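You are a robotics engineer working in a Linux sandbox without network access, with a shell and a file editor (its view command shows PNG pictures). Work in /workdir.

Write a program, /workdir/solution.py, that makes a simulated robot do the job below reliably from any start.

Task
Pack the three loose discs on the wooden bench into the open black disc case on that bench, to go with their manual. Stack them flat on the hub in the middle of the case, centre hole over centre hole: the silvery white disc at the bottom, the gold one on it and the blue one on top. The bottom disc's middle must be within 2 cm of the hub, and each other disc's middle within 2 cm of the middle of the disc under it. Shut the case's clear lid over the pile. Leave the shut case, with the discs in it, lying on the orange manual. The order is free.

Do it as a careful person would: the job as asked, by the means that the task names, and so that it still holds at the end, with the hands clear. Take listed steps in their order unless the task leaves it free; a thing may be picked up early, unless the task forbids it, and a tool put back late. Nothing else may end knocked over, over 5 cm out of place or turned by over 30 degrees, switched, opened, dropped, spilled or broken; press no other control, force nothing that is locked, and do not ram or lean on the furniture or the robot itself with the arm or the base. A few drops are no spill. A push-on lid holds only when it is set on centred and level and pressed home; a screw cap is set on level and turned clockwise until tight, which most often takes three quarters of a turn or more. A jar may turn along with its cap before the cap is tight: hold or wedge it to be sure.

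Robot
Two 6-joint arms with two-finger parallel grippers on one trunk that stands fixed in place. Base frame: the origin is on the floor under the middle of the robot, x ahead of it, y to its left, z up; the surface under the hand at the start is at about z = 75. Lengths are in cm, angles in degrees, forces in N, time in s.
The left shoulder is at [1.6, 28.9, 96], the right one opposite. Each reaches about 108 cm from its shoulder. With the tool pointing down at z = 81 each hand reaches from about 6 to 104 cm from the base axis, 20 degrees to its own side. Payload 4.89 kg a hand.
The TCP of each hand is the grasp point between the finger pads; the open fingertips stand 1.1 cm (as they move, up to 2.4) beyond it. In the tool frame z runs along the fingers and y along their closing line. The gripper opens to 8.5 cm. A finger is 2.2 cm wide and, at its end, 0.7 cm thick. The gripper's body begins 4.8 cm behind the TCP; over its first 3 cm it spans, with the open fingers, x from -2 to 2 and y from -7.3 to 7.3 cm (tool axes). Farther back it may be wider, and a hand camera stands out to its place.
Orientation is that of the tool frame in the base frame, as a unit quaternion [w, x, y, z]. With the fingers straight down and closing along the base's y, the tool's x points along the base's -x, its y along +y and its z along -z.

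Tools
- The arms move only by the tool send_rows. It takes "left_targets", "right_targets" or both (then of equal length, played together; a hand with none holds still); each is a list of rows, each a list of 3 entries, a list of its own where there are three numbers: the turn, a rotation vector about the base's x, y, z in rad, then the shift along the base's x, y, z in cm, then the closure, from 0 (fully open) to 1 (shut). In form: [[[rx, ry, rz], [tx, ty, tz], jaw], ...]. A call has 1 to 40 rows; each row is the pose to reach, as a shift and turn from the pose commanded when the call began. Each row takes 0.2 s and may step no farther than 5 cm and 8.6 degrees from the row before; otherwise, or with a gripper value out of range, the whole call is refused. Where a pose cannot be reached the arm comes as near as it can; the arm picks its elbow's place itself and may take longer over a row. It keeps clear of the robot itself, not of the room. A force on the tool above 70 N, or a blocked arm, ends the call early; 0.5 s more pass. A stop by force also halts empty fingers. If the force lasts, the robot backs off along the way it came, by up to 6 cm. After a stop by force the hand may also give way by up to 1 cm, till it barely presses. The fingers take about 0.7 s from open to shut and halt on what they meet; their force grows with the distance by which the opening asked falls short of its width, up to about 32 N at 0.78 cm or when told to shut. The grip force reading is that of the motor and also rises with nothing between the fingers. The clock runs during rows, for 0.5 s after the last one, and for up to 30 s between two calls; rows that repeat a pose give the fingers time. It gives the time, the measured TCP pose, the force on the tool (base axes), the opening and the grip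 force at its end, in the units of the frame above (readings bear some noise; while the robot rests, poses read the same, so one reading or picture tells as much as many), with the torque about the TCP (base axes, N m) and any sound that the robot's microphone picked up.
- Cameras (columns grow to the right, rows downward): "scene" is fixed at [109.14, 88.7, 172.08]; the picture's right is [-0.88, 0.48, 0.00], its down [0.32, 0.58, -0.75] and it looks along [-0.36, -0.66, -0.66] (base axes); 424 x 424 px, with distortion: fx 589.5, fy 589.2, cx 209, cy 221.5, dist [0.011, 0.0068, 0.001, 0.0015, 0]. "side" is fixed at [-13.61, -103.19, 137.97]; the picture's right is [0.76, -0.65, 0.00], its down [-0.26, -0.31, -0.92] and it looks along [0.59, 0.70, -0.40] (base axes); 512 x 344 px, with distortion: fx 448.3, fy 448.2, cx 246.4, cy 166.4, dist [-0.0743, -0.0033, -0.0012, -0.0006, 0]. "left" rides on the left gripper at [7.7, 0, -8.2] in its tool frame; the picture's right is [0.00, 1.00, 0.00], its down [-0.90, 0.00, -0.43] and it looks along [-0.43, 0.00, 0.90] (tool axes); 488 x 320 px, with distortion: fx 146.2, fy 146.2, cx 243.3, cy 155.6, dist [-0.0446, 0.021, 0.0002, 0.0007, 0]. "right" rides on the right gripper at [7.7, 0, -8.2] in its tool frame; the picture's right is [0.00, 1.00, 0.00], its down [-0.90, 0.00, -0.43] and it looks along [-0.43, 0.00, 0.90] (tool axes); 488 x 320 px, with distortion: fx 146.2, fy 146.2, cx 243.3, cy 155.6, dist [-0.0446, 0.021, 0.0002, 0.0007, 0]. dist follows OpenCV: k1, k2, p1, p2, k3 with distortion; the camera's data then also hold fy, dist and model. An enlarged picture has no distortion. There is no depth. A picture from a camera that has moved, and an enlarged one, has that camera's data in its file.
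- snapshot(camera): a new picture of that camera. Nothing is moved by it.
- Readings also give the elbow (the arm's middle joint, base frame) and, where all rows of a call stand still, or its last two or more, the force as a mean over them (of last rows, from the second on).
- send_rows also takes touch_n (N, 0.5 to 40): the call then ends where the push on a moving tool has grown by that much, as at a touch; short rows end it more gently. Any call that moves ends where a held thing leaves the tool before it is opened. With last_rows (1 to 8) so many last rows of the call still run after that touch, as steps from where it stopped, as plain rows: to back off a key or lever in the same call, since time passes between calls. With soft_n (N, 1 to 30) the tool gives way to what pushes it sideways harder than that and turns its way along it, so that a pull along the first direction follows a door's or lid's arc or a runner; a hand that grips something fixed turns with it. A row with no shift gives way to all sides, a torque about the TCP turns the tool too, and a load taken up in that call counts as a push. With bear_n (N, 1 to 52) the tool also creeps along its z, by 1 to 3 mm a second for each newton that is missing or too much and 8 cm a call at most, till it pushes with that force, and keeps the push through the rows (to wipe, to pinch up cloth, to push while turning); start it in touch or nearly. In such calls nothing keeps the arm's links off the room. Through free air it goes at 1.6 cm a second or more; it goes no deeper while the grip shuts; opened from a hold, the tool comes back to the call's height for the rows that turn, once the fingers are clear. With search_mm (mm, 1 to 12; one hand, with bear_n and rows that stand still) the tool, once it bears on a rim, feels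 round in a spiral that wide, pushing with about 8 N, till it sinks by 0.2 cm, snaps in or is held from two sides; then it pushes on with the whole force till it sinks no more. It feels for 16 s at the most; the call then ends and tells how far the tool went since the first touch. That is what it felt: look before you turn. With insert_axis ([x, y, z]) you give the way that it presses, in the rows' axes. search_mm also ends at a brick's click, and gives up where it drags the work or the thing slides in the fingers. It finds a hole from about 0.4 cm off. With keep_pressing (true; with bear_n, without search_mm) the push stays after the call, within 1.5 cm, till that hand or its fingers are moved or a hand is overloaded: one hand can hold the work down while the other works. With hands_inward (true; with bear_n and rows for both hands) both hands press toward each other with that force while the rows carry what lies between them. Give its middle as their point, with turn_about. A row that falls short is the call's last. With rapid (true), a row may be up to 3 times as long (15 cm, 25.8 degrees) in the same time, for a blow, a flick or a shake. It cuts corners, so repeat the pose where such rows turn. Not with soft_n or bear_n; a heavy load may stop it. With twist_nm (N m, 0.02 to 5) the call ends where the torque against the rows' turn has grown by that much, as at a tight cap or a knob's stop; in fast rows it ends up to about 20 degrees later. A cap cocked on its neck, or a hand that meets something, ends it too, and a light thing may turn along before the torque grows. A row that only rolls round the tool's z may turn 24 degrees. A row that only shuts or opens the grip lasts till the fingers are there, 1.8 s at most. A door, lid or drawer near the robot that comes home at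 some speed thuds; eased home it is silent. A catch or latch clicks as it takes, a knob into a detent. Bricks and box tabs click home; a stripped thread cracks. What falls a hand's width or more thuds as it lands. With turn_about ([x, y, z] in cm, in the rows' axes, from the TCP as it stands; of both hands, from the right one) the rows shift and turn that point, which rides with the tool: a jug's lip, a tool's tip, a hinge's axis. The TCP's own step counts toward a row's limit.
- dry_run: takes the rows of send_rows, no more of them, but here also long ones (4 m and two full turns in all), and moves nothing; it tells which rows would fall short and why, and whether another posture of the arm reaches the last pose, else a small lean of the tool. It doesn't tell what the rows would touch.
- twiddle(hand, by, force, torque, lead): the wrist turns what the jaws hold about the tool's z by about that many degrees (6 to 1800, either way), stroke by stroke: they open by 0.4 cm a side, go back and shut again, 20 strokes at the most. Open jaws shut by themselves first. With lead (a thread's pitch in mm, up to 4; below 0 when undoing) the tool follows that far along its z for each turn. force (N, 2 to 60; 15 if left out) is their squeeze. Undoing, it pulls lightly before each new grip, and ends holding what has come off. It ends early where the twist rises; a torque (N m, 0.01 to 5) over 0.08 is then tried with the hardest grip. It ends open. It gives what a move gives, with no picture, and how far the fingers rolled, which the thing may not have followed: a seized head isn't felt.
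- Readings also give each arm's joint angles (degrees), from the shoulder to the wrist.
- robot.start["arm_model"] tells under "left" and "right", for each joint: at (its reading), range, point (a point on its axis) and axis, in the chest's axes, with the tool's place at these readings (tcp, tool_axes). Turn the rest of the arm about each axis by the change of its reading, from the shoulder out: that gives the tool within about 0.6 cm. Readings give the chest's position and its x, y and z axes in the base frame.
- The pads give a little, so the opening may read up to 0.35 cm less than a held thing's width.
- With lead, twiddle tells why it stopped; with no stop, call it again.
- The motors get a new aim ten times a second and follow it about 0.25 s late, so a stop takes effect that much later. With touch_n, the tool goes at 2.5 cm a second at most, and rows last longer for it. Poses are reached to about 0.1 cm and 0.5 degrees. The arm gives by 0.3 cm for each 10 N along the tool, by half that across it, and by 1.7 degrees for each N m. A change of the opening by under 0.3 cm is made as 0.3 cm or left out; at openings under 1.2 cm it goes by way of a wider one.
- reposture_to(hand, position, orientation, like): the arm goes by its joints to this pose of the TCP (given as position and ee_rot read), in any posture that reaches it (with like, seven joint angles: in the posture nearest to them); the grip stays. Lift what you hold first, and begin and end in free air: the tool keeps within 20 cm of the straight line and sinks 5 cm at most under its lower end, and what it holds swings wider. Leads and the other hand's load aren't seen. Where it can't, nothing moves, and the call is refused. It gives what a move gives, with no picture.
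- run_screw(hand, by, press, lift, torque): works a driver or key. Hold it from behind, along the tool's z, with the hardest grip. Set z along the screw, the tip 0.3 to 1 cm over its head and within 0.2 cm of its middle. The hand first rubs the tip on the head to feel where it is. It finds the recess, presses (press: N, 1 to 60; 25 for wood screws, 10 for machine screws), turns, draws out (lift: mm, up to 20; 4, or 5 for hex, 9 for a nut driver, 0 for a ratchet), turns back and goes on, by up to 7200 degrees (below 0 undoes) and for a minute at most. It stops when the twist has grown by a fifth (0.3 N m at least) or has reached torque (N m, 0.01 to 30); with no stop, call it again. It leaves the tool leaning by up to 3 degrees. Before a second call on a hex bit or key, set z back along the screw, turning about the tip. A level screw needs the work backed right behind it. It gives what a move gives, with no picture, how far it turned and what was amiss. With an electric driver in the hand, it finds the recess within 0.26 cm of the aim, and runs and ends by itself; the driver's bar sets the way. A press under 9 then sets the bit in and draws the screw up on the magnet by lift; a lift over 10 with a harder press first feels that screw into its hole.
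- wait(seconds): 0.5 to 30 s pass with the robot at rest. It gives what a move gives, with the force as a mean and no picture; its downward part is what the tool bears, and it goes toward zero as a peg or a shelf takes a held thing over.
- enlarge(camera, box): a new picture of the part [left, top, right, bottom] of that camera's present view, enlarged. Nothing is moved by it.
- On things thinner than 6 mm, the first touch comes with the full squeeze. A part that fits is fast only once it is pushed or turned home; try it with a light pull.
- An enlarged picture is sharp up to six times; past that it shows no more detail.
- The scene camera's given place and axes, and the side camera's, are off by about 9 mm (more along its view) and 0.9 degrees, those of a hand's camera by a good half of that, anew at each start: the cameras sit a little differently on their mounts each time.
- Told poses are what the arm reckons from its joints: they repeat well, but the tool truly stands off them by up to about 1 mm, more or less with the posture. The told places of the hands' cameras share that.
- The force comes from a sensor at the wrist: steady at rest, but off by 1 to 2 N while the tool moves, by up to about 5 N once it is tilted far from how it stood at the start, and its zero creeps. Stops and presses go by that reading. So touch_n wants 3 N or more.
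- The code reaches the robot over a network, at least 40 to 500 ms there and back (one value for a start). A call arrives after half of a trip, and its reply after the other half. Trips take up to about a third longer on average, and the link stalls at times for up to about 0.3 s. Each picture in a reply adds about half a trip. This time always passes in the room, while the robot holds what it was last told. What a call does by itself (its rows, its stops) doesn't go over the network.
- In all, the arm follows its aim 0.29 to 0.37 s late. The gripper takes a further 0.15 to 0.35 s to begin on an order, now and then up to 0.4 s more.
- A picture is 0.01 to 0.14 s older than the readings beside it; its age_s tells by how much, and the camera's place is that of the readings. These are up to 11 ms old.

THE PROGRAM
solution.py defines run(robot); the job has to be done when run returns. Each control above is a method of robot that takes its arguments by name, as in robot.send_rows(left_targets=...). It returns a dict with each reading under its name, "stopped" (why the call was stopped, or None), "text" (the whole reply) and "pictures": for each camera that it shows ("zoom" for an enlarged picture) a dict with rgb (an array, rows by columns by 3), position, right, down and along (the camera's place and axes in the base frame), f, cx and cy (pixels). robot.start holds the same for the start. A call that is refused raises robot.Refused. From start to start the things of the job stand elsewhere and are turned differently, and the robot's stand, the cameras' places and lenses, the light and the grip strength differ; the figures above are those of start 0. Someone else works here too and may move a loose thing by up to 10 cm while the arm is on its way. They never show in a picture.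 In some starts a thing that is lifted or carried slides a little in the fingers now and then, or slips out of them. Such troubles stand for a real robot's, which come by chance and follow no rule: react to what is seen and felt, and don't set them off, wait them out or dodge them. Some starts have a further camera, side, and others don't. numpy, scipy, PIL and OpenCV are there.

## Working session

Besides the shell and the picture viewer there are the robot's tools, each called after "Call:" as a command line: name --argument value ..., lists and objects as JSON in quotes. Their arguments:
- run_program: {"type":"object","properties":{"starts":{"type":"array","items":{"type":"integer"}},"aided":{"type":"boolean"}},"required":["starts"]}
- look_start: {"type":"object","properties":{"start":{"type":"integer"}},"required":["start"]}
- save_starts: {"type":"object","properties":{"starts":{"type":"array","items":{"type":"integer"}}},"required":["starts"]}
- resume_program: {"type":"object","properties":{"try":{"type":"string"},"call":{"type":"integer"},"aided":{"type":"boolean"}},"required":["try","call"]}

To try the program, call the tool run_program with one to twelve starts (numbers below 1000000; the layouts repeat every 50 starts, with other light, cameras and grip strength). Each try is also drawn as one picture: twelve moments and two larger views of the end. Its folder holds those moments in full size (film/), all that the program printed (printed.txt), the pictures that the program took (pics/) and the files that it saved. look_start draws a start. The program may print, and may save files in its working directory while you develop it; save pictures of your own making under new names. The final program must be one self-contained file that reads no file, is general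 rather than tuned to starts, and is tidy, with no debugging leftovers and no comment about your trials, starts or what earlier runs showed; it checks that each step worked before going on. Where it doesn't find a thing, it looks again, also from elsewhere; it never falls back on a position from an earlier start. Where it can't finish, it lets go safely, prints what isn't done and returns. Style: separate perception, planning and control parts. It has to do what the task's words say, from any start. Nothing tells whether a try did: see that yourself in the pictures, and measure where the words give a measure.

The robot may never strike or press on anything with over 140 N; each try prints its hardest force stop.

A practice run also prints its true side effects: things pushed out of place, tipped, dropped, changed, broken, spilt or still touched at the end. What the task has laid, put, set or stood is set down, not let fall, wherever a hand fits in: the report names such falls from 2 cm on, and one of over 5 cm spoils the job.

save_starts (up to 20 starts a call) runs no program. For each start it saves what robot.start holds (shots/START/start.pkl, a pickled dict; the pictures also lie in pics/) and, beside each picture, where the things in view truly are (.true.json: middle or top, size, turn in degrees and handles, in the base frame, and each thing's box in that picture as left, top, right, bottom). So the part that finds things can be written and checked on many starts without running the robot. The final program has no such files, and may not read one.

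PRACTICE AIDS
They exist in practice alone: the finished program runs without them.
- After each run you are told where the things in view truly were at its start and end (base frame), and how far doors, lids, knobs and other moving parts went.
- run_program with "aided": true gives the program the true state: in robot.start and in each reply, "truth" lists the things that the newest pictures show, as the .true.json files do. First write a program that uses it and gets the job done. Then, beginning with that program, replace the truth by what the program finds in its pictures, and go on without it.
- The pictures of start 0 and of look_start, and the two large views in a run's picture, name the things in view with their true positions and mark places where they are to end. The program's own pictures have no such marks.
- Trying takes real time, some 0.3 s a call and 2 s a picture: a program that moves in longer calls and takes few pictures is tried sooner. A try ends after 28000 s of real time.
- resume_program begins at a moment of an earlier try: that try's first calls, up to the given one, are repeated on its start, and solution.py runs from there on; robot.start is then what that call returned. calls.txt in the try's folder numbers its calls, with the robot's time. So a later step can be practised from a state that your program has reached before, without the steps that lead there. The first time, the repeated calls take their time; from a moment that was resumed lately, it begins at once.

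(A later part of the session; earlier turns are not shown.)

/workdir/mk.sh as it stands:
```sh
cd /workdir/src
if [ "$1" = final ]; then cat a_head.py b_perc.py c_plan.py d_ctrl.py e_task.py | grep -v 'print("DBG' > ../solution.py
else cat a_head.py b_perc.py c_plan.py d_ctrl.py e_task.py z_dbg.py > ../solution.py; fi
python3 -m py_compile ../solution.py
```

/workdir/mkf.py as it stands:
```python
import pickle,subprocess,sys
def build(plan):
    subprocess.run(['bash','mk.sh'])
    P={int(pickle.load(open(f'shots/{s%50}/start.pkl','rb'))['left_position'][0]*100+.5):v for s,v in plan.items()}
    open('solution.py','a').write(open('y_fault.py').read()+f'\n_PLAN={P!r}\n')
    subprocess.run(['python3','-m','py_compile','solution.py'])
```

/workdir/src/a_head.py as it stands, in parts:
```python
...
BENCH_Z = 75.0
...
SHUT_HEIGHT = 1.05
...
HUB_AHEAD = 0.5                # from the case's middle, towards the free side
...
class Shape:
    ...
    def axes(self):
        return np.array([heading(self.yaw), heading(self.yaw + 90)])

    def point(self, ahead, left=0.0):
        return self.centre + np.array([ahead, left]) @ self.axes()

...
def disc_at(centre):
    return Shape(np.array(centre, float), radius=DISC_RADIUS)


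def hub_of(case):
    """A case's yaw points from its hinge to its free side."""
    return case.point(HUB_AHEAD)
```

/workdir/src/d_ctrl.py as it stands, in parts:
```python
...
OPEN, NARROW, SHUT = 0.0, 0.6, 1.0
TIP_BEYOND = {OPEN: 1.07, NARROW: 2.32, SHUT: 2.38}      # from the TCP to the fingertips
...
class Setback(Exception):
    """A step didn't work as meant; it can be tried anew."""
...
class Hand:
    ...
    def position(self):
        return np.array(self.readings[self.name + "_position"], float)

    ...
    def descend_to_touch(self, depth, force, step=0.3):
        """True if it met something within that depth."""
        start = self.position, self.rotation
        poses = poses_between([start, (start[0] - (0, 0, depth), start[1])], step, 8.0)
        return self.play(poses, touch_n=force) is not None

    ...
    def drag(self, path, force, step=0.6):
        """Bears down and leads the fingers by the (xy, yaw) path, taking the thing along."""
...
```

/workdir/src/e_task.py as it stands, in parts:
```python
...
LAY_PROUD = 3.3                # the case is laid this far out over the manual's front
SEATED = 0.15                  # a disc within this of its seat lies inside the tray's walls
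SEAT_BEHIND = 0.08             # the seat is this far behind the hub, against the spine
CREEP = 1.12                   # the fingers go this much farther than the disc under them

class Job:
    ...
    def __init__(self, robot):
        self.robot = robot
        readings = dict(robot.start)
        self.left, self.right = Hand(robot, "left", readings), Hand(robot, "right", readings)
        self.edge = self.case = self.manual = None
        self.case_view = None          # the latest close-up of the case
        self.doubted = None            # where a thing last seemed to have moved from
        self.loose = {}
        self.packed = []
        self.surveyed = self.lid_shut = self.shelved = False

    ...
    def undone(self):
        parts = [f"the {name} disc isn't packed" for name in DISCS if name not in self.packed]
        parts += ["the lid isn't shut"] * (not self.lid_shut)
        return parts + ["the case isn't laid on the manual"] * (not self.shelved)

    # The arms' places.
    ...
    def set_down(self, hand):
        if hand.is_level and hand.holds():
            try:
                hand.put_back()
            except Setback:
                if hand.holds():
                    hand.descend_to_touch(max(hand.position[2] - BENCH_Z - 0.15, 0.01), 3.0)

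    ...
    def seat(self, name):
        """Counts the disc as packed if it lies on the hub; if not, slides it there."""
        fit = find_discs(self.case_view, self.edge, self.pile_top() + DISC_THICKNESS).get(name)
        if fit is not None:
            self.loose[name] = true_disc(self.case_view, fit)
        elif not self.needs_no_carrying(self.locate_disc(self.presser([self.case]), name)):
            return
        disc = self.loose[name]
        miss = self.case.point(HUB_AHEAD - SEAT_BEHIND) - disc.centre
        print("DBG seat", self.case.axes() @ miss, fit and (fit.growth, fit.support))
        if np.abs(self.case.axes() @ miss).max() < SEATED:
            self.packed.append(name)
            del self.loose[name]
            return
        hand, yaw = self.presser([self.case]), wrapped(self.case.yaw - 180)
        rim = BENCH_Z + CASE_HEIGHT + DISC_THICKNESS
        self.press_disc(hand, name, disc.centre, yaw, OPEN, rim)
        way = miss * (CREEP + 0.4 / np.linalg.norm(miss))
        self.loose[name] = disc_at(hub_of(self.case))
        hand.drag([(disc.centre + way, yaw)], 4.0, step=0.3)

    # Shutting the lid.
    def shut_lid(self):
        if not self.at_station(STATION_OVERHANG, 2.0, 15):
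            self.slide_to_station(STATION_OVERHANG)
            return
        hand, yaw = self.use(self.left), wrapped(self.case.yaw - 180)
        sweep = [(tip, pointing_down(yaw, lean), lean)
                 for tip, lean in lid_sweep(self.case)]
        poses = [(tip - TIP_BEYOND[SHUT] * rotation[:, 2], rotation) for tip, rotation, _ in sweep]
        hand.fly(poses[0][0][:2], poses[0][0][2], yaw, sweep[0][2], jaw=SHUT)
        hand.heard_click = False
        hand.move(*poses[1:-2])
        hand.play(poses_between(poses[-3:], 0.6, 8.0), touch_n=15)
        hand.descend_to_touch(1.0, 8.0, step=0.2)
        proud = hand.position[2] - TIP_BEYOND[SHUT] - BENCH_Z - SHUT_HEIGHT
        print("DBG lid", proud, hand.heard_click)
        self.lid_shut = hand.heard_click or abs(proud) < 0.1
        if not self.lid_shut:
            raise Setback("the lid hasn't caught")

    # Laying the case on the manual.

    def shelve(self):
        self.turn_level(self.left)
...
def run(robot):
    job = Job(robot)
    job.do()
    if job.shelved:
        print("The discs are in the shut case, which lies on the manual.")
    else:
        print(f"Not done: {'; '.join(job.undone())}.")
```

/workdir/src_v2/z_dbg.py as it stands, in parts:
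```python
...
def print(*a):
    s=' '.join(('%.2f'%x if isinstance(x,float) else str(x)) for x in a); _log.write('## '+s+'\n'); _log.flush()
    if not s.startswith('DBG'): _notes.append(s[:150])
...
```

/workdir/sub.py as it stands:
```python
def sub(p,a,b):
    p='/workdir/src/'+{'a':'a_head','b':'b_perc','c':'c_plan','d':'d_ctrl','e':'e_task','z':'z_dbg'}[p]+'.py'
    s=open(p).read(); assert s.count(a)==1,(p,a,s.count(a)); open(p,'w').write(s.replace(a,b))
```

Call:
run_program --starts '[29,31,32]' --aided true

```text
start 29: the program ran to its end; ended at 542 s after 264 calls; force stops 0; side effects: none; picture: runs/021_start29/film.png
truly, at the start (base frame, cm): blank silver disc middle [63.7, 5.3, 75.1], turned 138.0 degrees; silver disc case top [62.1, -16.1, 75.4], turned 92.0 degrees; blank gold disc middle [69.3, 23.5, 75.1], turned -61.0 degrees; library disc middle [73.5, 49.4, 75.1], turned 27.0 degrees; silver disc case lid middle [61.7, -23.8, 82.6], turned to 100.0 degrees (shut 0.0, open 120.0); silver disc case middle [62.1, -16.6, 75.4], turned 87.0 degrees; manual middle [60.7, -45.0, 75.8], turned -90.0 degrees; tape volume knob middle [83.5, 18.3, 77.9], turned to 135.0 degrees (shut 0.0, open 270.0); tape stop key middle [86.3, 19.3, 80.2], slid to -0.0 (shut 0.0, open 0.4); high a piano key middle [88.2, -17.9, 78.0], turned to -0.0 degrees (shut 0.0, open 4.0); high b piano key middle [88.8, -20.2, 78.0], turned to -0.0 degrees (shut 0.0, open 4.0); high g piano key middle [88.2, -15.7, 78.0], turned to -0.0 degrees (shut 0.0, open 4.0); tape play key middle [86.3, 23.5, 80.2], slid to -0.0 (shut 0.0, open 0.4); top c piano key middle [89.2, -22.3, 78.0], turned to -0.0 degrees (shut 0.0, open 4.0); rechargeable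 battery middle [86.0, -32.5, 75.7], turned -85.0 degrees; high f piano key middle [88.8, -13.4, 78.0], turned to -0.0 degrees (shut 0.0, open 4.0)
truly, at the end (base frame, cm): blank silver disc middle [60.1, -44.8, 77.1], turned 146.0 degrees; silver disc case top [60.2, -44.8, 77.0], turned -175.0 degrees; blank gold disc middle [60.1, -44.8, 77.2], turned -59.0 degrees; library disc middle [60.3, -44.7, 77.3], turned 25.0 degrees; silver disc case lid middle [59.9, -44.8, 77.5], turned to -0.0 degrees (shut 0.0, open 120.0); silver disc case middle [60.7, -44.8, 77.0], turned 180.0 degrees; manual middle [60.7, -45.0, 75.8], turned -90.0 degrees; rechargeable battery middle [86.0, -32.5, 75.7], turned -85.0 degrees; battery charger middle [89.7, -41.0, 76.4], turned -90.0 degrees; trinket dish middle [90.0, -52.0, 76.2], turned -90.0 degrees; tape volume knob middle [83.5, 18.3, 77.9], turned to 135.0 degrees (shut 0.0, open 270.0); rechargeable battery middle [90.0, -32.5, 75.7], turned -97.0 degrees; tape stop key middle [86.3, 19.3, 80.2], slid to -0.0 (shut 0.0, open 0.4); metronome arm middle [99.0, -52.5, 88.5], turned to 0.0 degrees (shut 0.0, open 35.0); tape play key middle [86.3, 23.5, 80.2], slid to -0.0 (shut 0.0, open 0.4); top c piano key middle [89.2, -22.3, 78.0], turned to -0.0 degrees (shut 0.0, open 4.0)
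truly, parts that move: silver disc case lid turns from 0 (shut) to 120 (open) degrees: 100 at the start, -0 to 100.3 on the way, -0 at the end; tape volume knob turns from 0 (shut) to 270 (open) degrees: 135 at the start, 135 to 135 on the way, 135 at the end; tape stop key slides from 0 (shut) to 4 (open) mm: -0 at the start, -0 to -0 on the way, -0 at the end; high a piano key turns from 0 (shut) to 4 (open) degrees: -0 at the start, -0 to -0 on the way, -0 at the end; high b piano key turns from 0 (shut) to 4 (open) degrees: -0 at the start, -0 to -0 on the way, -0 at the end; high g piano key turns from 0 (shut) to 4 (open) degrees: -0 at the start, -0 to -0 on the way, -0 at the end; tape play key slides from 0 (shut) to 4 (open) mm: -0 at the start, -0 to -0 on the way, -0 at the end; top c piano key turns from 0 (shut) to 4 (open) degrees: -0 at the start, -0 to -0 on the way, -0 at the end
Setback: INJECTED drop | Setback: INJECTED drop | Setback: INJECTED drop | Setback: INJECTED drop | The discs are in the shut case, which lies on the manual. real 471

start 31: the program ran to its end; ended at 540 s after 300 calls; force stops 0; side effects: none; picture: runs/021_start31/film.png
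truly, at the start (base frame, cm): blank silver disc middle [74.2, 3.1, 75.1], turned -106.0 degrees; silver disc case top [70.8, -24.1, 75.4], turned 63.0 degrees; blank gold disc middle [68.2, 24.1, 75.1], turned 46.0 degrees; library disc middle [62.2, 40.3, 75.1], turned -84.0 degrees; silver disc case lid middle [66.7, -30.6, 82.6], turned to 100.0 degrees (shut 0.0, open 120.0); silver disc case middle [70.5, -24.5, 75.4], turned 58.0 degrees; manual middle [60.7, -45.0, 75.8], turned -90.0 degrees; tape volume knob middle [83.5, 18.3, 77.9], turned to 135.0 degrees (shut 0.0, open 270.0); tape stop key middle [86.3, 19.3, 80.2], slid to -0.0 (shut 0.0, open 0.4); tape play key middle [86.3, 23.5, 80.2], slid to -0.0 (shut 0.0, open 0.4); tape rewind key middle [86.3, 27.7, 80.2], slid to -0.0 (shut 0.0, open 0.4); low d piano key middle [88.2, 6.1, 78.0], turned to -0.0 degrees (shut 0.0, open 4.0); low c piano key middle [88.8, 8.4, 78.0], turned to -0.0 degrees (shut 0.0, open 4.0); low e piano key middle [88.8, 3.8, 78.0], turned to -0.0 degrees (shut 0.0, open 4.0); low f piano key middle [88.8, 1.9, 78.0], turned to -0.0 degrees (shut 0.0, open 4.0); low g piano key middle [88.2, -0.5, 78.0], turned to -0.0 degrees (shut 0.0, open 4.0)
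truly, at the end (base frame, cm): blank silver disc middle [60.1, -44.9, 77.1], turned -94.0 degrees; silver disc case top [60.1, -44.9, 77.0], turned -176.0 degrees; blank gold disc middle [60.1, -44.9, 77.2], turned 44.0 degrees; library disc middle [60.2, -44.8, 77.3], turned -84.0 degrees; silver disc case lid middle [59.8, -44.9, 77.5], turned to -0.0 degrees (shut 0.0, open 120.0); silver disc case middle [60.6, -44.9, 77.0], turned 179.0 degrees; manual middle [60.7, -45.0, 75.8], turned -90.0 degrees; rechargeable battery middle [86.0, -32.5, 75.7], turned -85.0 degrees; battery charger middle [89.8, -41.0, 76.4], turned -90.0 degrees; tape volume knob middle [83.5, 18.3, 77.9], turned to 135.0 degrees (shut 0.0, open 270.0); trinket dish middle [90.0, -52.0, 76.2], turned -90.0 degrees; rechargeable battery middle [90.0, -32.5, 75.7], turned -97.0 degrees; tape stop key middle [86.3, 19.3, 80.2], slid to -0.0 (shut 0.0, open 0.4); metronome arm middle [99.0, -52.5, 88.5], turned to 0.0 degrees (shut 0.0, open 35.0); tape play key middle [86.3, 23.5, 80.2], slid to -0.0 (shut 0.0, open 0.4); top c piano key middle [89.2, -22.3, 78.0], turned to -0.0 degrees (shut 0.0, open 4.0)
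truly, parts that move: silver disc case lid turns from 0 (shut) to 120 (open) degrees: 100 at the start, -0 to 107.9 on the way, -0 at the end; tape volume knob turns from 0 (shut) to 270 (open) degrees: 135 at the start, 135 to 135 on the way, 135 at the end; tape stop key slides from 0 (shut) to 4 (open) mm: -0 at the start, -0 to -0 on the way, -0 at the end; tape play key slides from 0 (shut) to 4 (open) mm: -0 at the start, -0 to -0 on the way, -0 at the end; tape rewind key slides from 0 (shut) to 4 (open) mm: -0 at the start, -0 to -0 on the way, -0 at the end; low d piano key turns from 0 (shut) to 4 (open) degrees: -0 at the start, -0 to -0 on the way, -0 at the end; low c piano key turns from 0 (shut) to 4 (open) degrees: -0 at the start, -0 to -0 on the way, -0 at the end; low e piano key turns from 0 (shut) to 4 (open) degrees: -0 at the start, -0 to -0 on the way, -0 at the end
Setback: INJECTED drop | Setback: INJECTED drop | Setback: INJECTED drop | Setback: INJECTED drop | The discs are in the shut case, which lies on the manual. real 529

start 32: the program ran to its end; ended at 497 s after 241 calls; force stops 0; side effects: none; picture: runs/021_start32/film.png
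truly, at the start (base frame, cm): blank silver disc middle [68.7, 10.8, 75.1], turned -134.0 degrees; silver disc case top [68.2, -6.3, 75.4], turned 172.0 degrees; blank gold disc middle [72.8, 28.3, 75.1], turned 137.0 degrees; library disc middle [69.2, 47.5, 75.1], turned -17.0 degrees; silver disc case lid middle [75.7, -8.0, 82.6], turned to 100.0 degrees (shut 0.0, open 120.0); silver disc case middle [68.7, -6.4, 75.4], turned 167.0 degrees; manual middle [60.7, -40.0, 75.8], turned -90.0 degrees; rechargeable battery middle [86.0, -27.5, 75.7], turned -85.0 degrees; front contact spring middle [88.9, -33.5, 77.3], slid to -0.0 (shut 0.0, open 0.4); tape volume knob middle [83.5, 23.3, 77.9], turned to 135.0 degrees (shut 0.0, open 270.0); tape stop key middle [86.3, 24.3, 80.2], slid to -0.0 (shut 0.0, open 0.4); tape play key middle [86.3, 28.5, 80.2], slid to -0.0 (shut 0.0, open 0.4); battery charger middle [89.7, -36.0, 76.4], turned -90.0 degrees; rear contact spring middle [91.6, -33.5, 77.3], slid to -0.0 (shut 0.0, open 0.4)
truly, at the end (base frame, cm): blank silver disc middle [63.5, -15.5, 75.5], turned -136.0 degrees; silver disc case top [63.6, -15.5, 75.4], turned -175.0 degrees; blank gold disc middle [63.5, -15.5, 75.6], turned 135.0 degrees; library disc middle [63.7, -15.3, 75.8], turned -17.0 degrees; silver disc case lid middle [63.3, -15.5, 76.0], turned to 0.8 degrees (shut 0.0, open 120.0); silver disc case middle [64.1, -15.5, 75.4], turned 180.0 degrees; manual middle [60.7, -40.0, 75.8], turned -90.0 degrees; high a piano key middle [88.2, -12.9, 78.0], turned to -0.0 degrees (shut 0.0, open 4.0); high g piano key middle [88.2, -10.7, 78.0], turned to -0.0 degrees (shut 0.0, open 4.0); high b piano key middle [88.8, -15.2, 78.0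], turned to -0.0 degrees (shut 0.0, open 4.0); high f piano key middle [88.8, -8.4, 78.0], turned to -0.0 degrees (shut 0.0, open 4.0); high d piano key middle [88.2, -4.2, 78.0], turned to -0.0 degrees (shut 0.0, open 4.0); high e piano key middle [88.8, -6.5, 78.0], turned to -0.0 degrees (shut 0.0, open 4.0); top c piano key middle [89.2, -17.3, 78.0], turned to -0.0 degrees (shut 0.0, open 4.0); rechargeable battery middle [86.0, -27.5, 75.7], turned -85.0 degrees; high c piano key middle [88.8, -1.9, 78.0], turned to -0.0 degrees (shut 0.0, open 4.0)
truly, parts that move: silver disc case lid turns from 0 (shut) to 120 (open) degrees: 100 at the start, 0.8 to 100.3 on the way, 0.8 at the end; front contact spring slides from 0 (shut) to 4 (open) mm: -0 at the start, -0 to -0 on the way, -0 at the end; tape volume knob turns from 0 (shut) to 270 (open) degrees: 135 at the start, 135 to 135 on the way, 135 at the end; tape stop key slides from 0 (shut) to 4 (open) mm: -0 at the start, -0 to -0 on the way, -0 at the end; tape play key slides from 0 (shut) to 4 (open) mm: -0 at the start, -0 to -0 on the way, -0 at the end; rear contact spring slides from 0 (shut) to 4 (open) mm: -0 at the start, -0 to -0 on the way, -0 at the end; tape rewind key slides from 0 (shut) to 4 (open) mm: -0 at the start, -0 to -0 on the way, -0 at the end; low c piano key turns from 0 (shut) to 4 (open) degrees: -0 at the start, -0 to -0 on the way, -0 at the end
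Setback: INJECTED drop | Setback: INJECTED drop | Setback: INJECTED drop | Setback: the lid hasn't caught | Setback: the lid hasn't caught | Setback: the lid hasn't caught | Setback: the lid hasn't caught | Setback: the lid hasn't caught | Setback: the lid hasn't caught | Setback: the lid hasn't caught | Setback: the lid hasn't caught | Not done: the lid isn't shut; the case isn't laid on the manual. real 488
```

```bash
cd /workdir; awk '/INJECTED/{c++} c==3' runs/021_start32/log.txt | grep -v -E '^[0-9]+ (snap|enla) [^<]*$' | sed -e 's/ send / /; s/descend_to_touch/dtt/' | head -34 | cut -c1-230; grep -h "DBG seat" runs/01[5-9]*/log.txt runs/02*/log.txt | python3 -c "
import sys,re,numpy as np
A=[]
for l in sys.stdin:
    n=[float(x) for x in re.findall(r'-?\d+\.?\d*',l.replace('float64',''))]
    if max(abs(n[0]),abs(n[1]))<1: A.append(n[:3])
A=np.array(A); print(len(A)); np.set_printoptions(precision=2,suppress=True,linewidth=200)
print(np.percentile(A,[0,2,10,50,90,98,100],axis=0)); print(A[np.abs(A[:,:2]).max(1)>0.09])"; grep -h "DBG lid" runs/01[5-9]*/log.txt runs/02*/log.txt | sort | uniq -c
```

```text
## Setback: INJECTED drop
167 review_case/presser/use/park/stand_before/shift t328 r n6 p[50.6,-20.72,75.54] F[-0.7,0.7,1.6] w0.0
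## DBG case -6.05 0.76 -0.05 [ 63.59 -14.8 ] -0.24
## DBG seat [-4.47  6.61] (np.float64(-0.08346214828744208), 0.7291666666666666)
170 pack/seat/press_disc/fly t331 l n8 p[58.77,-8.21,95.05] F[0.3,-0.6,0.0] w8.5
171 pack/seat/press_disc/touch/sink t334 l n7 p[58.68,-8.19,78.11] F[-0.1,-0.4,0.8] w8.5
172 pack/seat/press_disc/touch/dtt t335 l n8 p[58.7,-8.21,76.99] F[0.3,0.0,2.0] w8.5 TOUCH <B ([58.7,-8.3,75.9],-17.0,0)>
## DBG confirm b 0.39 0.40 0.08 0.08
174 pack/seat/drag t343 l n31 p[63.92,-15.82,76.92] F[-1.1,1.5,5.8] w8.5 <S ([63.5,-15.5,75.5],-136.0,0)> <G ([63.5,-15.4,75.6],135.0,0)> <B ([63.6,-15.1,75.8],-17.0,0)> <C ([64.0,-15.4,75.4],180.0,0)>
175 review_case/locate_case/search/look/fly t346 l n10 p[66.59,-14.87,94.84] F[-0.3,-0.8,-0.2] w8.5 <B ([63.6,-15.2,75.8],-17.0,1)>
## DBG case -5.31 0.92 -0.06 [ 63.99 -15.33] -0.01
## DBG seat [-0.07  0.14] (np.float64(0.12345863999562712), 0.9375)
178 review_case/locate_case/search/look/fly t349 l n6 p[67.0,-15.36,95.02] F[-0.5,-0.4,-0.2] w8.5
## DBG case -4.95 0.98 -0.06 [ 63.96 -15.36] -0.00
181 shut_lid/fly t353 l n10 p[77.68,-11.34,86.71] F[0.9,0.8,0.4] w0.0
182 shut_lid t358 l n21 p[58.89,-12.32,81.19] F[0.2,-0.6,0.7] w0.0 <L 13>
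183 shut_lid t360 l n6 p[58.42,-12.38,78.57] F[0.2,-0.5,2.0] w0.0 <L 1>
184 shut_lid/dtt t362 l n5 p[58.43,-12.38,78.56] F[0.8,-0.7,1.7] w0.0 TOUCH
## DBG lid 0.13 False
## Setback: the lid hasn't caught
185 clear_hands/withdraw/rise t364 l n7 p[58.42,-12.37,94.94] F[-0.1,-0.1,-0.2] w0.0
186 review_case/locate_case/search/look/fly t368 l n8 p[66.92,-15.39,94.99] F[0.2,-0.2,0.2] w8.5
## DBG case 4.76 0.81 -0.06 [ 63.96 -15.34] 180.04
189 shut_lid/fly t372 l n10 p[77.7,-11.33,86.7] F[0.4,0.9,0.2] w0.0
190 shut_lid t377 l n21 p[58.82,-12.36,81.23] F[0.2,-0.6,0.5] w0.0
191 shut_lid t379 l n6 p[58.5,-12.32,78.56] F[0.6,-0.3,1.2] w0.0
192 shut_lid/dtt t381 l n5 p[58.51,-12.32,78.56] F[0.5,-0.8,1.5] w0.0 TOUCH <G ([63.5,-15.5,75.6],135.0,0)>
## DBG lid 0.13 False
## Setback: the lid hasn't caught
193 clear_hands/withdraw/rise t383 l n7 p[58.46,-12.33,94.99] F[-0.2,-0.3,-0.3] w0.0
194 review_case/locate_case/search/look/fly t386 l n8 p[66.97,-15.29,94.98] F[-0.4,-0.3,0.3] w8.5
## DBG case 5.07 0.82 -0.05 [ 63.99 -15.34] -180.03
197 shut_lid/fly t391 l n10 p[77.73,-11.4,86.65] F[0.7,0.9,0.4] w0.0
198 shut_lid t396 l n21 p[58.84,-12.33,81.24] F[0.1,-0.2,0.5] w0.0
84
[[-0.41 -0.12  0.01]
 [-0.2  -0.1   0.02]
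 [-0.08 -0.04  0.02]
 [-0.01  0.    0.04]
 [ 0.04  0.05  0.07]
 [ 0.07  0.47  0.11]
 [ 0.1   0.68  0.3 ]]
[[-0.41 -0.12  0.1 ]
 [-0.16 -0.03  0.09]
 [ 0.1  -0.03  0.06]
 [-0.13 -0.08  0.06]
 [-0.14  0.05  0.05]
 [ 0.02  0.44  0.06]
 [-0.05 -0.11  0.05]
 [-0.17  0.34  0.3 ]
 [-0.07  0.68  0.1 ]
 [-0.05  0.1   0.08]
 [-0.1  -0.01  0.03]
 [-0.27  0.54  0.1 ]
 [-0.07  0.14  0.12]]
      1 ## DBG lid -0.01 True
      3 ## DBG lid -0.02 True
      3 ## DBG lid -0.03 True
      1 ## DBG lid -0.04 True
      1 ## DBG lid -0.06 True
      1 ## DBG lid -0.07 True
      1 ## DBG lid -0.09 True
      1 ## DBG lid -0.11 True
      1 ## DBG lid -0.13 True
      5 ## DBG lid 0.00 True
      1 ## DBG lid 0.01 True
      2 ## DBG lid 0.02 True
      1 ## DBG lid 0.03 True
      1 ## DBG lid 0.04 True
      1 ## DBG lid 0.09 True
      4 ## DBG lid 0.13 False
      2 ## DBG lid 0.14 False
      1 ## DBG lid 0.15 False
      1 ## DBG lid 0.16 False
```

```bash
cd /workdir; python3 - <<'E'
from sub import sub
sub('e','''        miss = self.case.point(HUB_AHEAD - SEAT_BEHIND) - disc.centre
        print("DBG seat", self.case.axes() @ miss, fit and (fit.growth, fit.support))
        if np.abs(self.case.axes() @ miss).max() < SEATED:
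''','''        miss = np.abs(self.case.axes() @ (self.case.point(SEAT_AHEAD) - disc.centre))
        print("DBG seat", self.case.axes() @ (self.case.point(SEAT_AHEAD) - disc.centre), fit and (fit.growth, fit.support))
        if (miss < SEATED).all():
''')
sub('e','''        way = miss * (CREEP + 0.4 / np.linalg.norm(miss))
        self.loose[name] = disc_at(hub_of(self.case))
        hand.drag([(disc.centre + way, yaw)], 4.0, step=0.3)
''','''        stops = [self.case.point(SEAT_AHEAD + 0.6)]         # in line with the hub
        if miss[1] < 1.0:
            stops.append(self.case.point(SEAT_AHEAD - 0.35))        # home, against the spine
        self.loose[name] = disc_at(hub_of(self.case))
        hand.drag([(disc.centre + CREEP * (stop - disc.centre), yaw) for stop in stops], 4.0, 0.3)
''')
sub('e','''SEATED = 0.15                  # a disc within this of its seat lies inside the tray's walls
SEAT_BEHIND = 0.08             # the seat is this far behind the hub, against the spine
''','''SEAT_AHEAD = HUB_AHEAD - 0.08           # where a disc lies that touches the spine
SEATED = (0.15, 0.1)           # so near to that, lengthwise and across, it is inside the walls
''')
sub('e','''        hand.descend_to_touch(1.0, 8.0, step=0.2)
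        proud = hand.position[2] - TIP_BEYOND[SHUT] - BENCH_Z - SHUT_HEIGHT
        print("DBG lid", proud, hand.heard_click)
        self.lid_shut = hand.heard_click or abs(proud) < 0.1
        if not self.lid_shut:
            raise Setback("the lid hasn't caught")
''','''        hand.descend_to_touch(1.0, 8.0, step=0.2)
        if not hand.heard_click:
            hand.descend_to_touch(1.0, 16.0, step=0.2)
        proud = hand.position[2] - TIP_BEYOND[SHUT] - BENCH_Z - SHUT_HEIGHT
        print("DBG lid", proud, hand.heard_click)
        self.lid_caught = hand.heard_click or abs(proud) < 0.1
        self.lid_shut = self.lid_caught or abs(proud) < 0.3
        if not self.lid_shut:
            raise Setback("the lid hasn't come down")
''')
sub('e','self.surveyed = self.lid_shut = self.shelved = False','self.surveyed = self.lid_shut = self.lid_caught = self.shelved = False')
sub('e','''        parts += ["the lid isn't shut"] * (not self.lid_shut)
        return parts + ["the case isn't laid on the manual"] * (not self.shelved)
''','''        if not self.lid_caught:
            parts.append("the lid hasn't caught" if self.lid_shut else "the lid isn't shut")
        if not self.shelved:
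            parts.append("the case isn't laid on the manual")
        return parts
''')
sub('e','''    if job.shelved:
        print("The discs are in the shut case, which lies on the manual.")
    else:
        print(f"Not done: {'; '.join(job.undone())}.")''','''    if job.undone():
        print(f"Not done: {'; '.join(job.undone())}.")
    else:
        print("The discs are in the shut case, which lies on the manual.")''')
from mkf import build
build({32:dict(right=[(6.0,0.5),(3.5,0.0),(6.5,-0.5)],left=[12.0]),
       33:dict(right=[(1.0,0.0),(0.4,0.0),(4.5,0.3)]),
       34:dict(right=[(7.0,0.0),(2.0,-0.5),(0.8,0.0)]),
       35:dict()})
E
```

```text
(no output)
```

Call:
run_program --starts '[32,33,34,35]' --aided true

```text
start 32: the program ran to its end; ended at 560 s after 290 calls; force stops 0; side effects: none; picture: runs/022_start32/film.png
truly, at the start (base frame, cm): blank silver disc middle [68.7, 10.8, 75.1], turned -134.0 degrees; silver disc case top [68.2, -6.3, 75.4], turned 172.0 degrees; blank gold disc middle [72.8, 28.3, 75.1], turned 137.0 degrees; library disc middle [69.2, 47.5, 75.1], turned -17.0 degrees; silver disc case lid middle [75.7, -8.0, 82.6], turned to 100.0 degrees (shut 0.0, open 120.0); silver disc case middle [68.7, -6.4, 75.4], turned 167.0 degrees; manual middle [60.7, -40.0, 75.8], turned -90.0 degrees; rechargeable battery middle [86.0, -27.5, 75.7], turned -85.0 degrees; front contact spring middle [88.9, -33.5, 77.3], slid to -0.0 (shut 0.0, open 0.4); tape volume knob middle [83.5, 23.3, 77.9], turned to 135.0 degrees (shut 0.0, open 270.0); tape stop key middle [86.3, 24.3, 80.2], slid to -0.0 (shut 0.0, open 0.4); tape play key middle [86.3, 28.5, 80.2], slid to -0.0 (shut 0.0, open 0.4);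 battery charger middle [89.7, -36.0, 76.4], turned -90.0 degrees; rear contact spring middle [91.6, -33.5, 77.3], slid to -0.0 (shut 0.0, open 0.4)
truly, at the end (base frame, cm): blank silver disc middle [60.0, -40.0, 77.1], turned -134.0 degrees; silver disc case top [60.0, -40.1, 77.0], turned -175.0 degrees; blank gold disc middle [60.0, -40.1, 77.2], turned 134.0 degrees; library disc middle [60.1, -40.1, 77.3], turned -3.0 degrees; silver disc case lid middle [59.8, -40.1, 77.5], turned to -0.0 degrees (shut 0.0, open 120.0); silver disc case middle [60.5, -40.1, 77.0], turned 180.0 degrees; manual middle [60.7, -40.0, 75.8], turned -90.0 degrees; front contact spring middle [88.9, -33.5, 77.3], slid to -0.0 (shut 0.0, open 0.4); rechargeable battery middle [86.0, -27.5, 75.7], turned -85.0 degrees; battery charger middle [89.7, -36.0, 76.4], turned -90.0 degrees; trinket dish middle [90.0, -47.0, 76.2], turned -90.0 degrees; rear contact spring middle [91.6, -33.5, 77.3], slid to -0.0 (shut 0.0, open 0.4); tape volume knob middle [83.5, 23.3, 77.9], turned to 135.0 degrees (shut 0.0, open 270.0); rechargeable battery middle [90.0, -27.5, 75.7], turned -97.0 degrees; metronome arm middle [99.0, -47.5, 88.5], turned to 0.0 degrees (shut 0.0, open 35.0); tape stop key middle [86.3, 24.3, 80.2], slid to -0.0 (shut 0.0, open 0.4)
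truly, parts that move: silver disc case lid turns from 0 (shut) to 120 (open) degrees: 100 at the start, -0 to 103.5 on the way, -0 at the end; front contact spring slides from 0 (shut) to 4 (open) mm: -0 at the start, -0 to -0 on the way, -0 at the end; tape volume knob turns from 0 (shut) to 270 (open) degrees: 135 at the start, 135 to 135 on the way, 135 at the end; tape stop key slides from 0 (shut) to 4 (open) mm: -0 at the start, -0 to -0 on the way, -0 at the end; tape play key slides from 0 (shut) to 4 (open) mm: -0 at the start, -0 to -0 on the way, -0 at the end; rear contact spring slides from 0 (shut) to 4 (open) mm: -0 at the start, -0 to -0 on the way, -0 at the end; tape rewind key slides from 0 (shut) to 4 (open) mm: -0 at the start, -0 to -0 on the way, -0 at the end; low c piano key turns from 0 (shut) to 4 (open) degrees: -0 at the start, -0 to -0 on the way, -0 at the end
Setback: INJECTED drop | Setback: INJECTED drop | Setback: INJECTED drop | Setback: INJECTED drop | The discs are in the shut case, which lies on the manual. real 550

start 33: the program ran to its end; ended at 469 s after 257 calls; force stops 0; side effects: none; picture: runs/022_start33/film.png
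truly, at the start (base frame, cm): blank silver disc middle [68.1, 10.3, 75.1], turned 0.0 degrees; silver disc case top [70.0, -11.6, 75.4], turned -25.0 degrees; blank gold disc middle [75.5, 27.8, 75.1], turned 2.0 degrees; library disc middle [67.1, 50.0, 75.1], turned -170.0 degrees; silver disc case lid middle [63.3, -7.8, 82.6], turned to 100.0 degrees (shut 0.0, open 120.0); silver disc case middle [69.6, -11.3, 75.4], turned -30.0 degrees; manual middle [60.7, -45.0, 75.8], turned -90.0 degrees; tape stop key middle [86.3, 19.3, 80.2], slid to -0.0 (shut 0.0, open 0.4); tape play key middle [86.3, 23.5, 80.2], slid to -0.0 (shut 0.0, open 0.4); tape rewind key middle [86.3, 27.7, 80.2], slid to -0.0 (shut 0.0, open 0.4); low d piano key middle [88.2, 6.1, 78.0], turned to -0.0 degrees (shut 0.0, open 4.0); low c piano key middle [88.8, 8.4, 78.0], turned to -0.0 degrees (shut 0.0, open 4.0)
truly, at the end (base frame, cm): blank silver disc middle [60.1, -45.1, 77.1], turned 1.0 degrees; silver disc case top [60.1, -45.0, 77.0], turned -175.0 degrees; blank gold disc middle [60.1, -45.1, 77.2], turned 2.0 degrees; library disc middle [60.2, -45.1, 77.3], turned -172.0 degrees; silver disc case lid middle [59.8, -45.0, 77.5], turned to -0.0 degrees (shut 0.0, open 120.0); silver disc case middle [60.6, -45.0, 77.0], turned -180.0 degrees; manual middle [60.7, -45.0, 75.8], turned -90.0 degrees; rechargeable battery middle [86.0, -32.5, 75.7], turned -85.0 degrees; battery charger middle [89.7, -41.0, 76.4], turned -90.0 degrees; trinket dish middle [90.0, -52.0, 76.2], turned -90.0 degrees; tape volume knob middle [83.5, 18.3, 77.9], turned to 135.0 degrees (shut 0.0, open 270.0); rechargeable battery middle [90.0, -32.5, 75.7], turned -97.0 degrees; tape stop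 key middle [86.3, 19.3, 80.2], slid to -0.0 (shut 0.0, open 0.4); metronome arm middle [99.0, -52.5, 88.5], turned to 0.0 degrees (shut 0.0, open 35.0); tape play key middle [86.3, 23.5, 80.2], slid to -0.0 (shut 0.0, open 0.4); top c piano key middle [89.2, -22.3, 78.0], turned to -0.0 degrees (shut 0.0, open 4.0)
truly, parts that move: silver disc case lid turns from 0 (shut) to 120 (open) degrees: 100 at the start, -0 to 100.4 on the way, -0 at the end; tape stop key slides from 0 (shut) to 4 (open) mm: -0 at the start, -0 to -0 on the way, -0 at the end; tape play key slides from 0 (shut) to 4 (open) mm: -0 at the start, -0 to -0 on the way, -0 at the end; tape rewind key slides from 0 (shut) to 4 (open) mm: -0 at the start, -0 to -0 on the way, -0 at the end; low d piano key turns from 0 (shut) to 4 (open) degrees: -0 at the start, -0 to -0 on the way, -0 at the end; low c piano key turns from 0 (shut) to 4 (open) degrees: -0 at the start, -0 to -0 on the way, -0 at the end; tape volume knob turns from 0 (shut) to 270 (open) degrees: 135 at the start, 135 to 135 on the way, 135 at the end; main fader slides from 0 (shut) to 60 (open) mm: 0 at the start, 0 to 0 on the way, 0 at the end
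Setback: INJECTED drop | Setback: INJECTED drop | Setback: INJECTED drop | The discs are in the shut case, which lies on the manual. real 463

start 34: the program ran to its end; ended at 539 s after 261 calls; force stops 0; side effects: none; picture: runs/022_start34/film.png
truly, at the start (base frame, cm): blank silver disc middle [65.3, 15.0, 75.1], turned -12.0 degrees; silver disc case top [64.9, -4.8, 75.4], turned -112.0 degrees; blank gold disc middle [67.0, 32.2, 75.1], turned 89.0 degrees; library disc middle [64.7, 56.6, 75.1], turned 83.0 degrees; silver disc case lid middle [68.3, 2.1, 82.6], turned to 100.0 degrees (shut 0.0, open 120.0); silver disc case middle [65.1, -4.3, 75.4], turned -117.0 degrees; manual middle [55.7, -40.0, 75.8], turned -90.0 degrees; high a piano key middle [83.2, -12.9, 78.0], turned to -0.0 degrees (shut 0.0, open 4.0); high g piano key middle [83.2, -10.7, 78.0], turned to -0.0 degrees (shut 0.0, open 4.0); high b piano key middle [83.8, -15.2, 78.0], turned to -0.0 degrees (shut 0.0, open 4.0); high f piano key middle [83.8, -8.4, 78.0], turned to -0.0 degrees (shut 0.0, open 4.0); top c piano key middle [84.2, -17.3, 78.0], turned to -0.0 degrees (shut 0.0, open 4.0); high e piano key middle [83.8, -6.5, 78.0], turned to -0.0 degrees (shut 0.0, open 4.0); high d piano key middle [83.2, -4.2, 78.0], turned to -0.0 degrees (shut 0.0, open 4.0); tape rewind key middle [81.3, 32.7, 80.2], slid to -0.0 (shut 0.0, open 0.4); tape play key middle [81.3, 28.5, 80.2], slid to -0.0 (shut 0.0, open 0.4)
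truly, at the end (base frame, cm): blank silver disc middle [55.3, -40.0, 77.1], turned -13.0 degrees; silver disc case top [55.3, -40.0, 77.0], turned -176.0 degrees; blank gold disc middle [55.3, -40.1, 77.2], turned 86.0 degrees; library disc middle [55.4, -40.1, 77.3], turned 82.0 degrees; silver disc case lid middle [55.1, -40.0, 77.5], turned to -0.0 degrees (shut 0.0, open 120.0); silver disc case middle [55.8, -40.0, 77.0], turned 179.0 degrees; manual middle [55.7, -40.0, 75.8], turned -90.0 degrees; rechargeable battery middle [81.0, -27.5, 75.7], turned -85.0 degrees; battery charger middle [84.7, -36.0, 76.4], turned -90.0 degrees; trinket dish middle [85.0, -47.0, 76.2], turned -90.0 degrees; tape volume knob middle [78.5, 23.3, 77.9], turned to 135.0 degrees (shut 0.0, open 270.0); rechargeable battery middle [85.0, -27.5, 75.7], turned -97.0 degrees; metronome arm middle [94.0, -47.5, 88.5], turned to 0.0 degrees (shut 0.0, open 35.0); tape stop key middle [81.3, 24.3, 80.2], slid to -0.0 (shut 0.0, open 0.4); low d piano key middle [83.2, 11.1, 78.0], turned to -0.0 degrees (shut 0.0, open 4.0); top c piano key middle [84.2, -17.3, 78.0], turned to -0.0 degrees (shut 0.0, open 4.0)
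truly, parts that move: silver disc case lid turns from 0 (shut) to 120 (open) degrees: 100 at the start, -0 to 101.5 on the way, -0 at the end; high a piano key turns from 0 (shut) to 4 (open) degrees: -0 at the start, -0 to -0 on the way, -0 at the end; high g piano key turns from 0 (shut) to 4 (open) degrees: -0 at the start, -0 to -0 on the way, -0 at the end; high b piano key turns from 0 (shut) to 4 (open) degrees: -0 at the start, -0 to -0 on the way, -0 at the end; high f piano key turns from 0 (shut) to 4 (open) degrees: -0 at the start, -0 to -0 on the way, -0 at the end; top c piano key turns from 0 (shut) to 4 (open) degrees: -0 at the start, -0 to -0 on the way, -0 at the end; high e piano key turns from 0 (shut) to 4 (open) degrees: -0 at the start, -0 to -0 on the way, -0 at the end; high d piano key turns from 0 (shut) to 4 (open) degrees: -0 at the start, -0 to -0 on the way, -0 at the end
Setback: INJECTED drop | Setback: INJECTED drop | Setback: INJECTED drop | The discs are in the shut case, which lies on the manual. real 531

start 35: the program ran to its end; ended at 402 s after 227 calls; force stops 0; side effects: none; picture: runs/022_start35/film.png
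truly, at the start (base frame, cm): blank silver disc middle [73.0, 2.2, 75.1], turned 140.0 degrees; silver disc case top [74.0, -16.9, 75.4], turned -120.0 degrees; blank gold disc middle [78.1, 20.3, 75.1], turned -16.0 degrees; library disc middle [77.6, 42.6, 75.1], turned -112.0 degrees; silver disc case lid middle [78.4, -10.6, 82.6], turned to 100.0 degrees (shut 0.0, open 120.0); silver disc case middle [74.3, -16.5, 75.4], turned -125.0 degrees; manual middle [65.7, -45.0, 75.8], turned -90.0 degrees
truly, at the end (base frame, cm): blank silver disc middle [65.0, -45.1, 77.1], turned 137.0 degrees; silver disc case top [65.0, -45.1, 77.0], turned -175.0 degrees; blank gold disc middle [65.0, -45.1, 77.2], turned -14.0 degrees; library disc middle [65.2, -45.1, 77.3], turned -113.0 degrees; silver disc case lid middle [64.8, -45.1, 77.5], turned to -0.0 degrees (shut 0.0, open 120.0); silver disc case middle [65.5, -45.1, 77.0], turned 180.0 degrees; manual middle [65.7, -45.0, 75.8], turned -90.0 degrees; rechargeable battery middle [91.0, -32.5, 75.7], turned -85.0 degrees; battery charger middle [94.7, -41.0, 76.4], turned -90.0 degrees; tape volume knob middle [88.5, 18.3, 77.9], turned to 135.0 degrees (shut 0.0, open 270.0); trinket dish middle [95.0, -52.0, 76.2], turned -90.0 degrees; rechargeable battery middle [95.0, -32.5, 75.7], turned -97.0 degrees; tape stop key middle [91.3, 19.3, 80.2], slid to -0.0 (shut 0.0, open 0.4); metronome arm middle [104.0, -52.5, 88.5], turned to 0.0 degrees (shut 0.0, open 35.0); tape play key middle [91.3, 23.5, 80.2], slid to -0.0 (shut 0.0, open 0.4); top c piano key middle [94.2, -22.3, 78.0], turned to -0.0 degrees (shut 0.0, open 4.0)
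truly, parts that move: silver disc case lid turns from 0 (shut) to 120 (open) degrees: 100 at the start, -0 to 100.2 on the way, -0 at the end; tape volume knob turns from 0 (shut) to 270 (open) degrees: 135 at the start, 135 to 135 on the way, 135 at the end; tape play key slides from 0 (shut) to 4 (open) mm: -0 at the start, -0 to -0 on the way, -0 at the end; tape rewind key slides from 0 (shut) to 4 (open) mm: -0 at the start, -0 to -0 on the way, -0 at the end; tape stop key slides from 0 (shut) to 4 (open) mm: -0 at the start, -0 to -0 on the way, -0 at the end; main fader slides from 0 (shut) to 60 (open) mm: 0 at the start, 0 to 0 on the way, 0 at the end; tape player lid turns from 0 (shut) to 90 (open) degrees: -0 at the start, -0 to -0 on the way, -0 at the end; tape fader slides from 0 (shut) to 60 (open) mm: 0 at the start, 0 to 0 on the way, 0 at the end
The discs are in the shut case, which lies on the manual. real 374
```

```bash
cd /workdir; for s in 32 33 34 35; do grep -h -E "DBG (seat|lid)" runs/022_start$s/log.txt | sed -e 's/## DBG //; s/(np.*//' | tr '\n' ' '; echo; done
```

```text
seat [-3.91  3.64]  seat [-0.42  0.12]  seat [0.02 0.04]  seat [-4.39  6.57]  seat [-0.04 -0.01]  seat [-3.95 -0.  ]  seat [-0.01 -0.02]  lid -0.06 True 
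seat [-3.99  1.08]  seat [-0.44  0.04]  seat [-0.01 -0.03]  seat [-4.02  0.5 ]  seat [-0.01 -0.01]  seat [-3.64  4.68]  seat [-0.55  0.18]  seat [ 0.06 -0.02]  lid -0.09 True 
seat [-3.69  7.05]  seat [-1.46  2.42]  seat [-0.54 -0.01]  seat [-0.08  0.02]  seat [-4.46  2.07]  seat [-0.06 -0.04]  seat [-3.96  0.9 ]  seat [ 0.01 -0.04]  lid -0.01 True 
seat [-3.94  0.01]  seat [-0.03 -0.01]  seat [-3.98  0.01]  seat [-0.05 -0.03]  seat [-3.94  0.06]  seat [ 0.02 -0.04]  lid 0.03 True 
```

View /workdir/runs/022_start35/film.png

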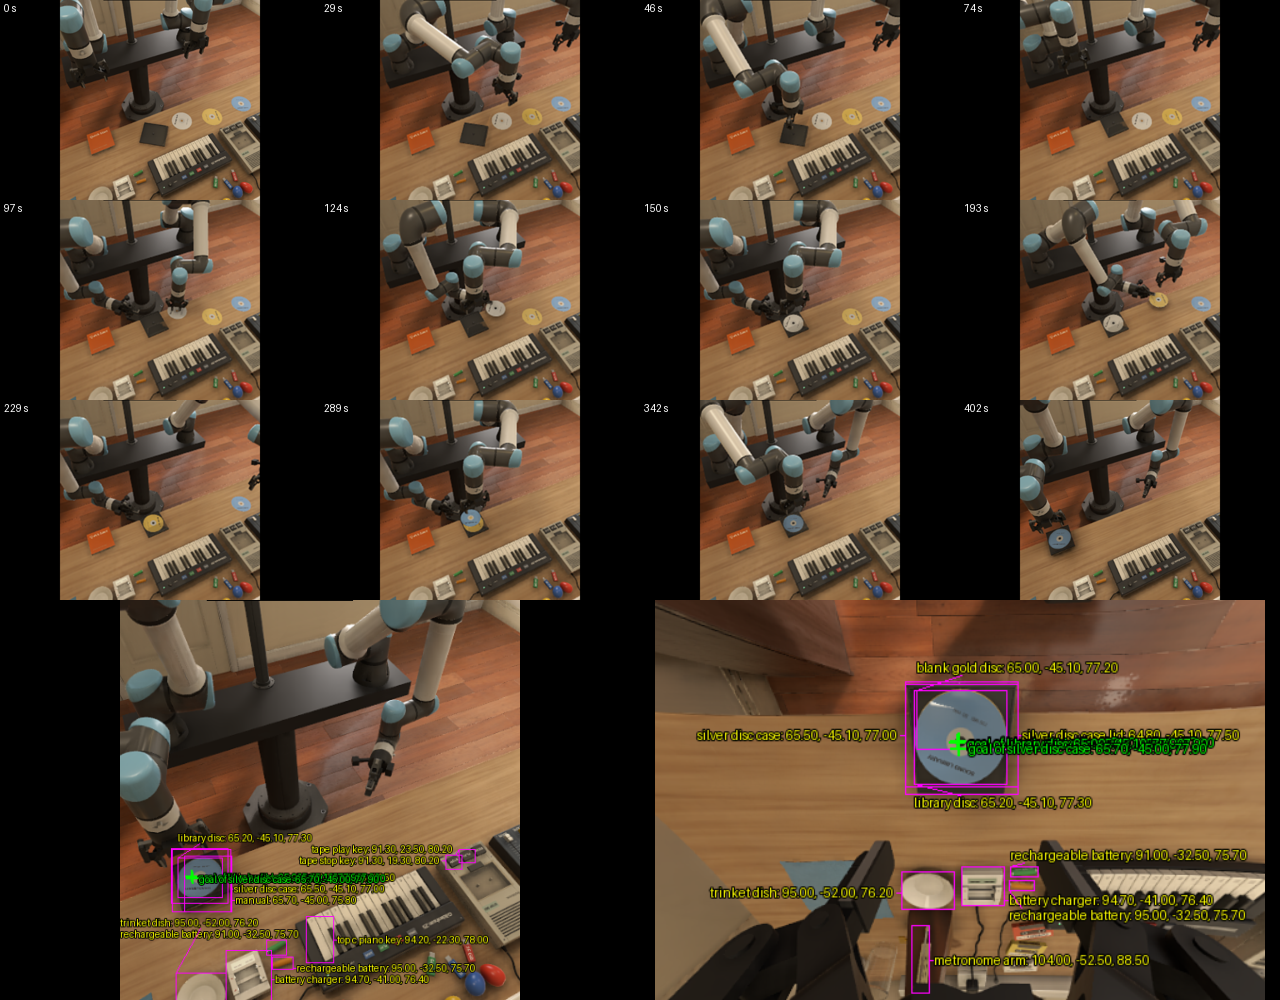

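```bash
cd /workdir; bash mk.sh; cp -r src src_v3; tail -3 solution.py
```

```text
    try: _run(p)
    finally:
        _b.print(' | '.join(_notes)[-700:], 'real %.0f'%(_t.time()-p.t0))
```

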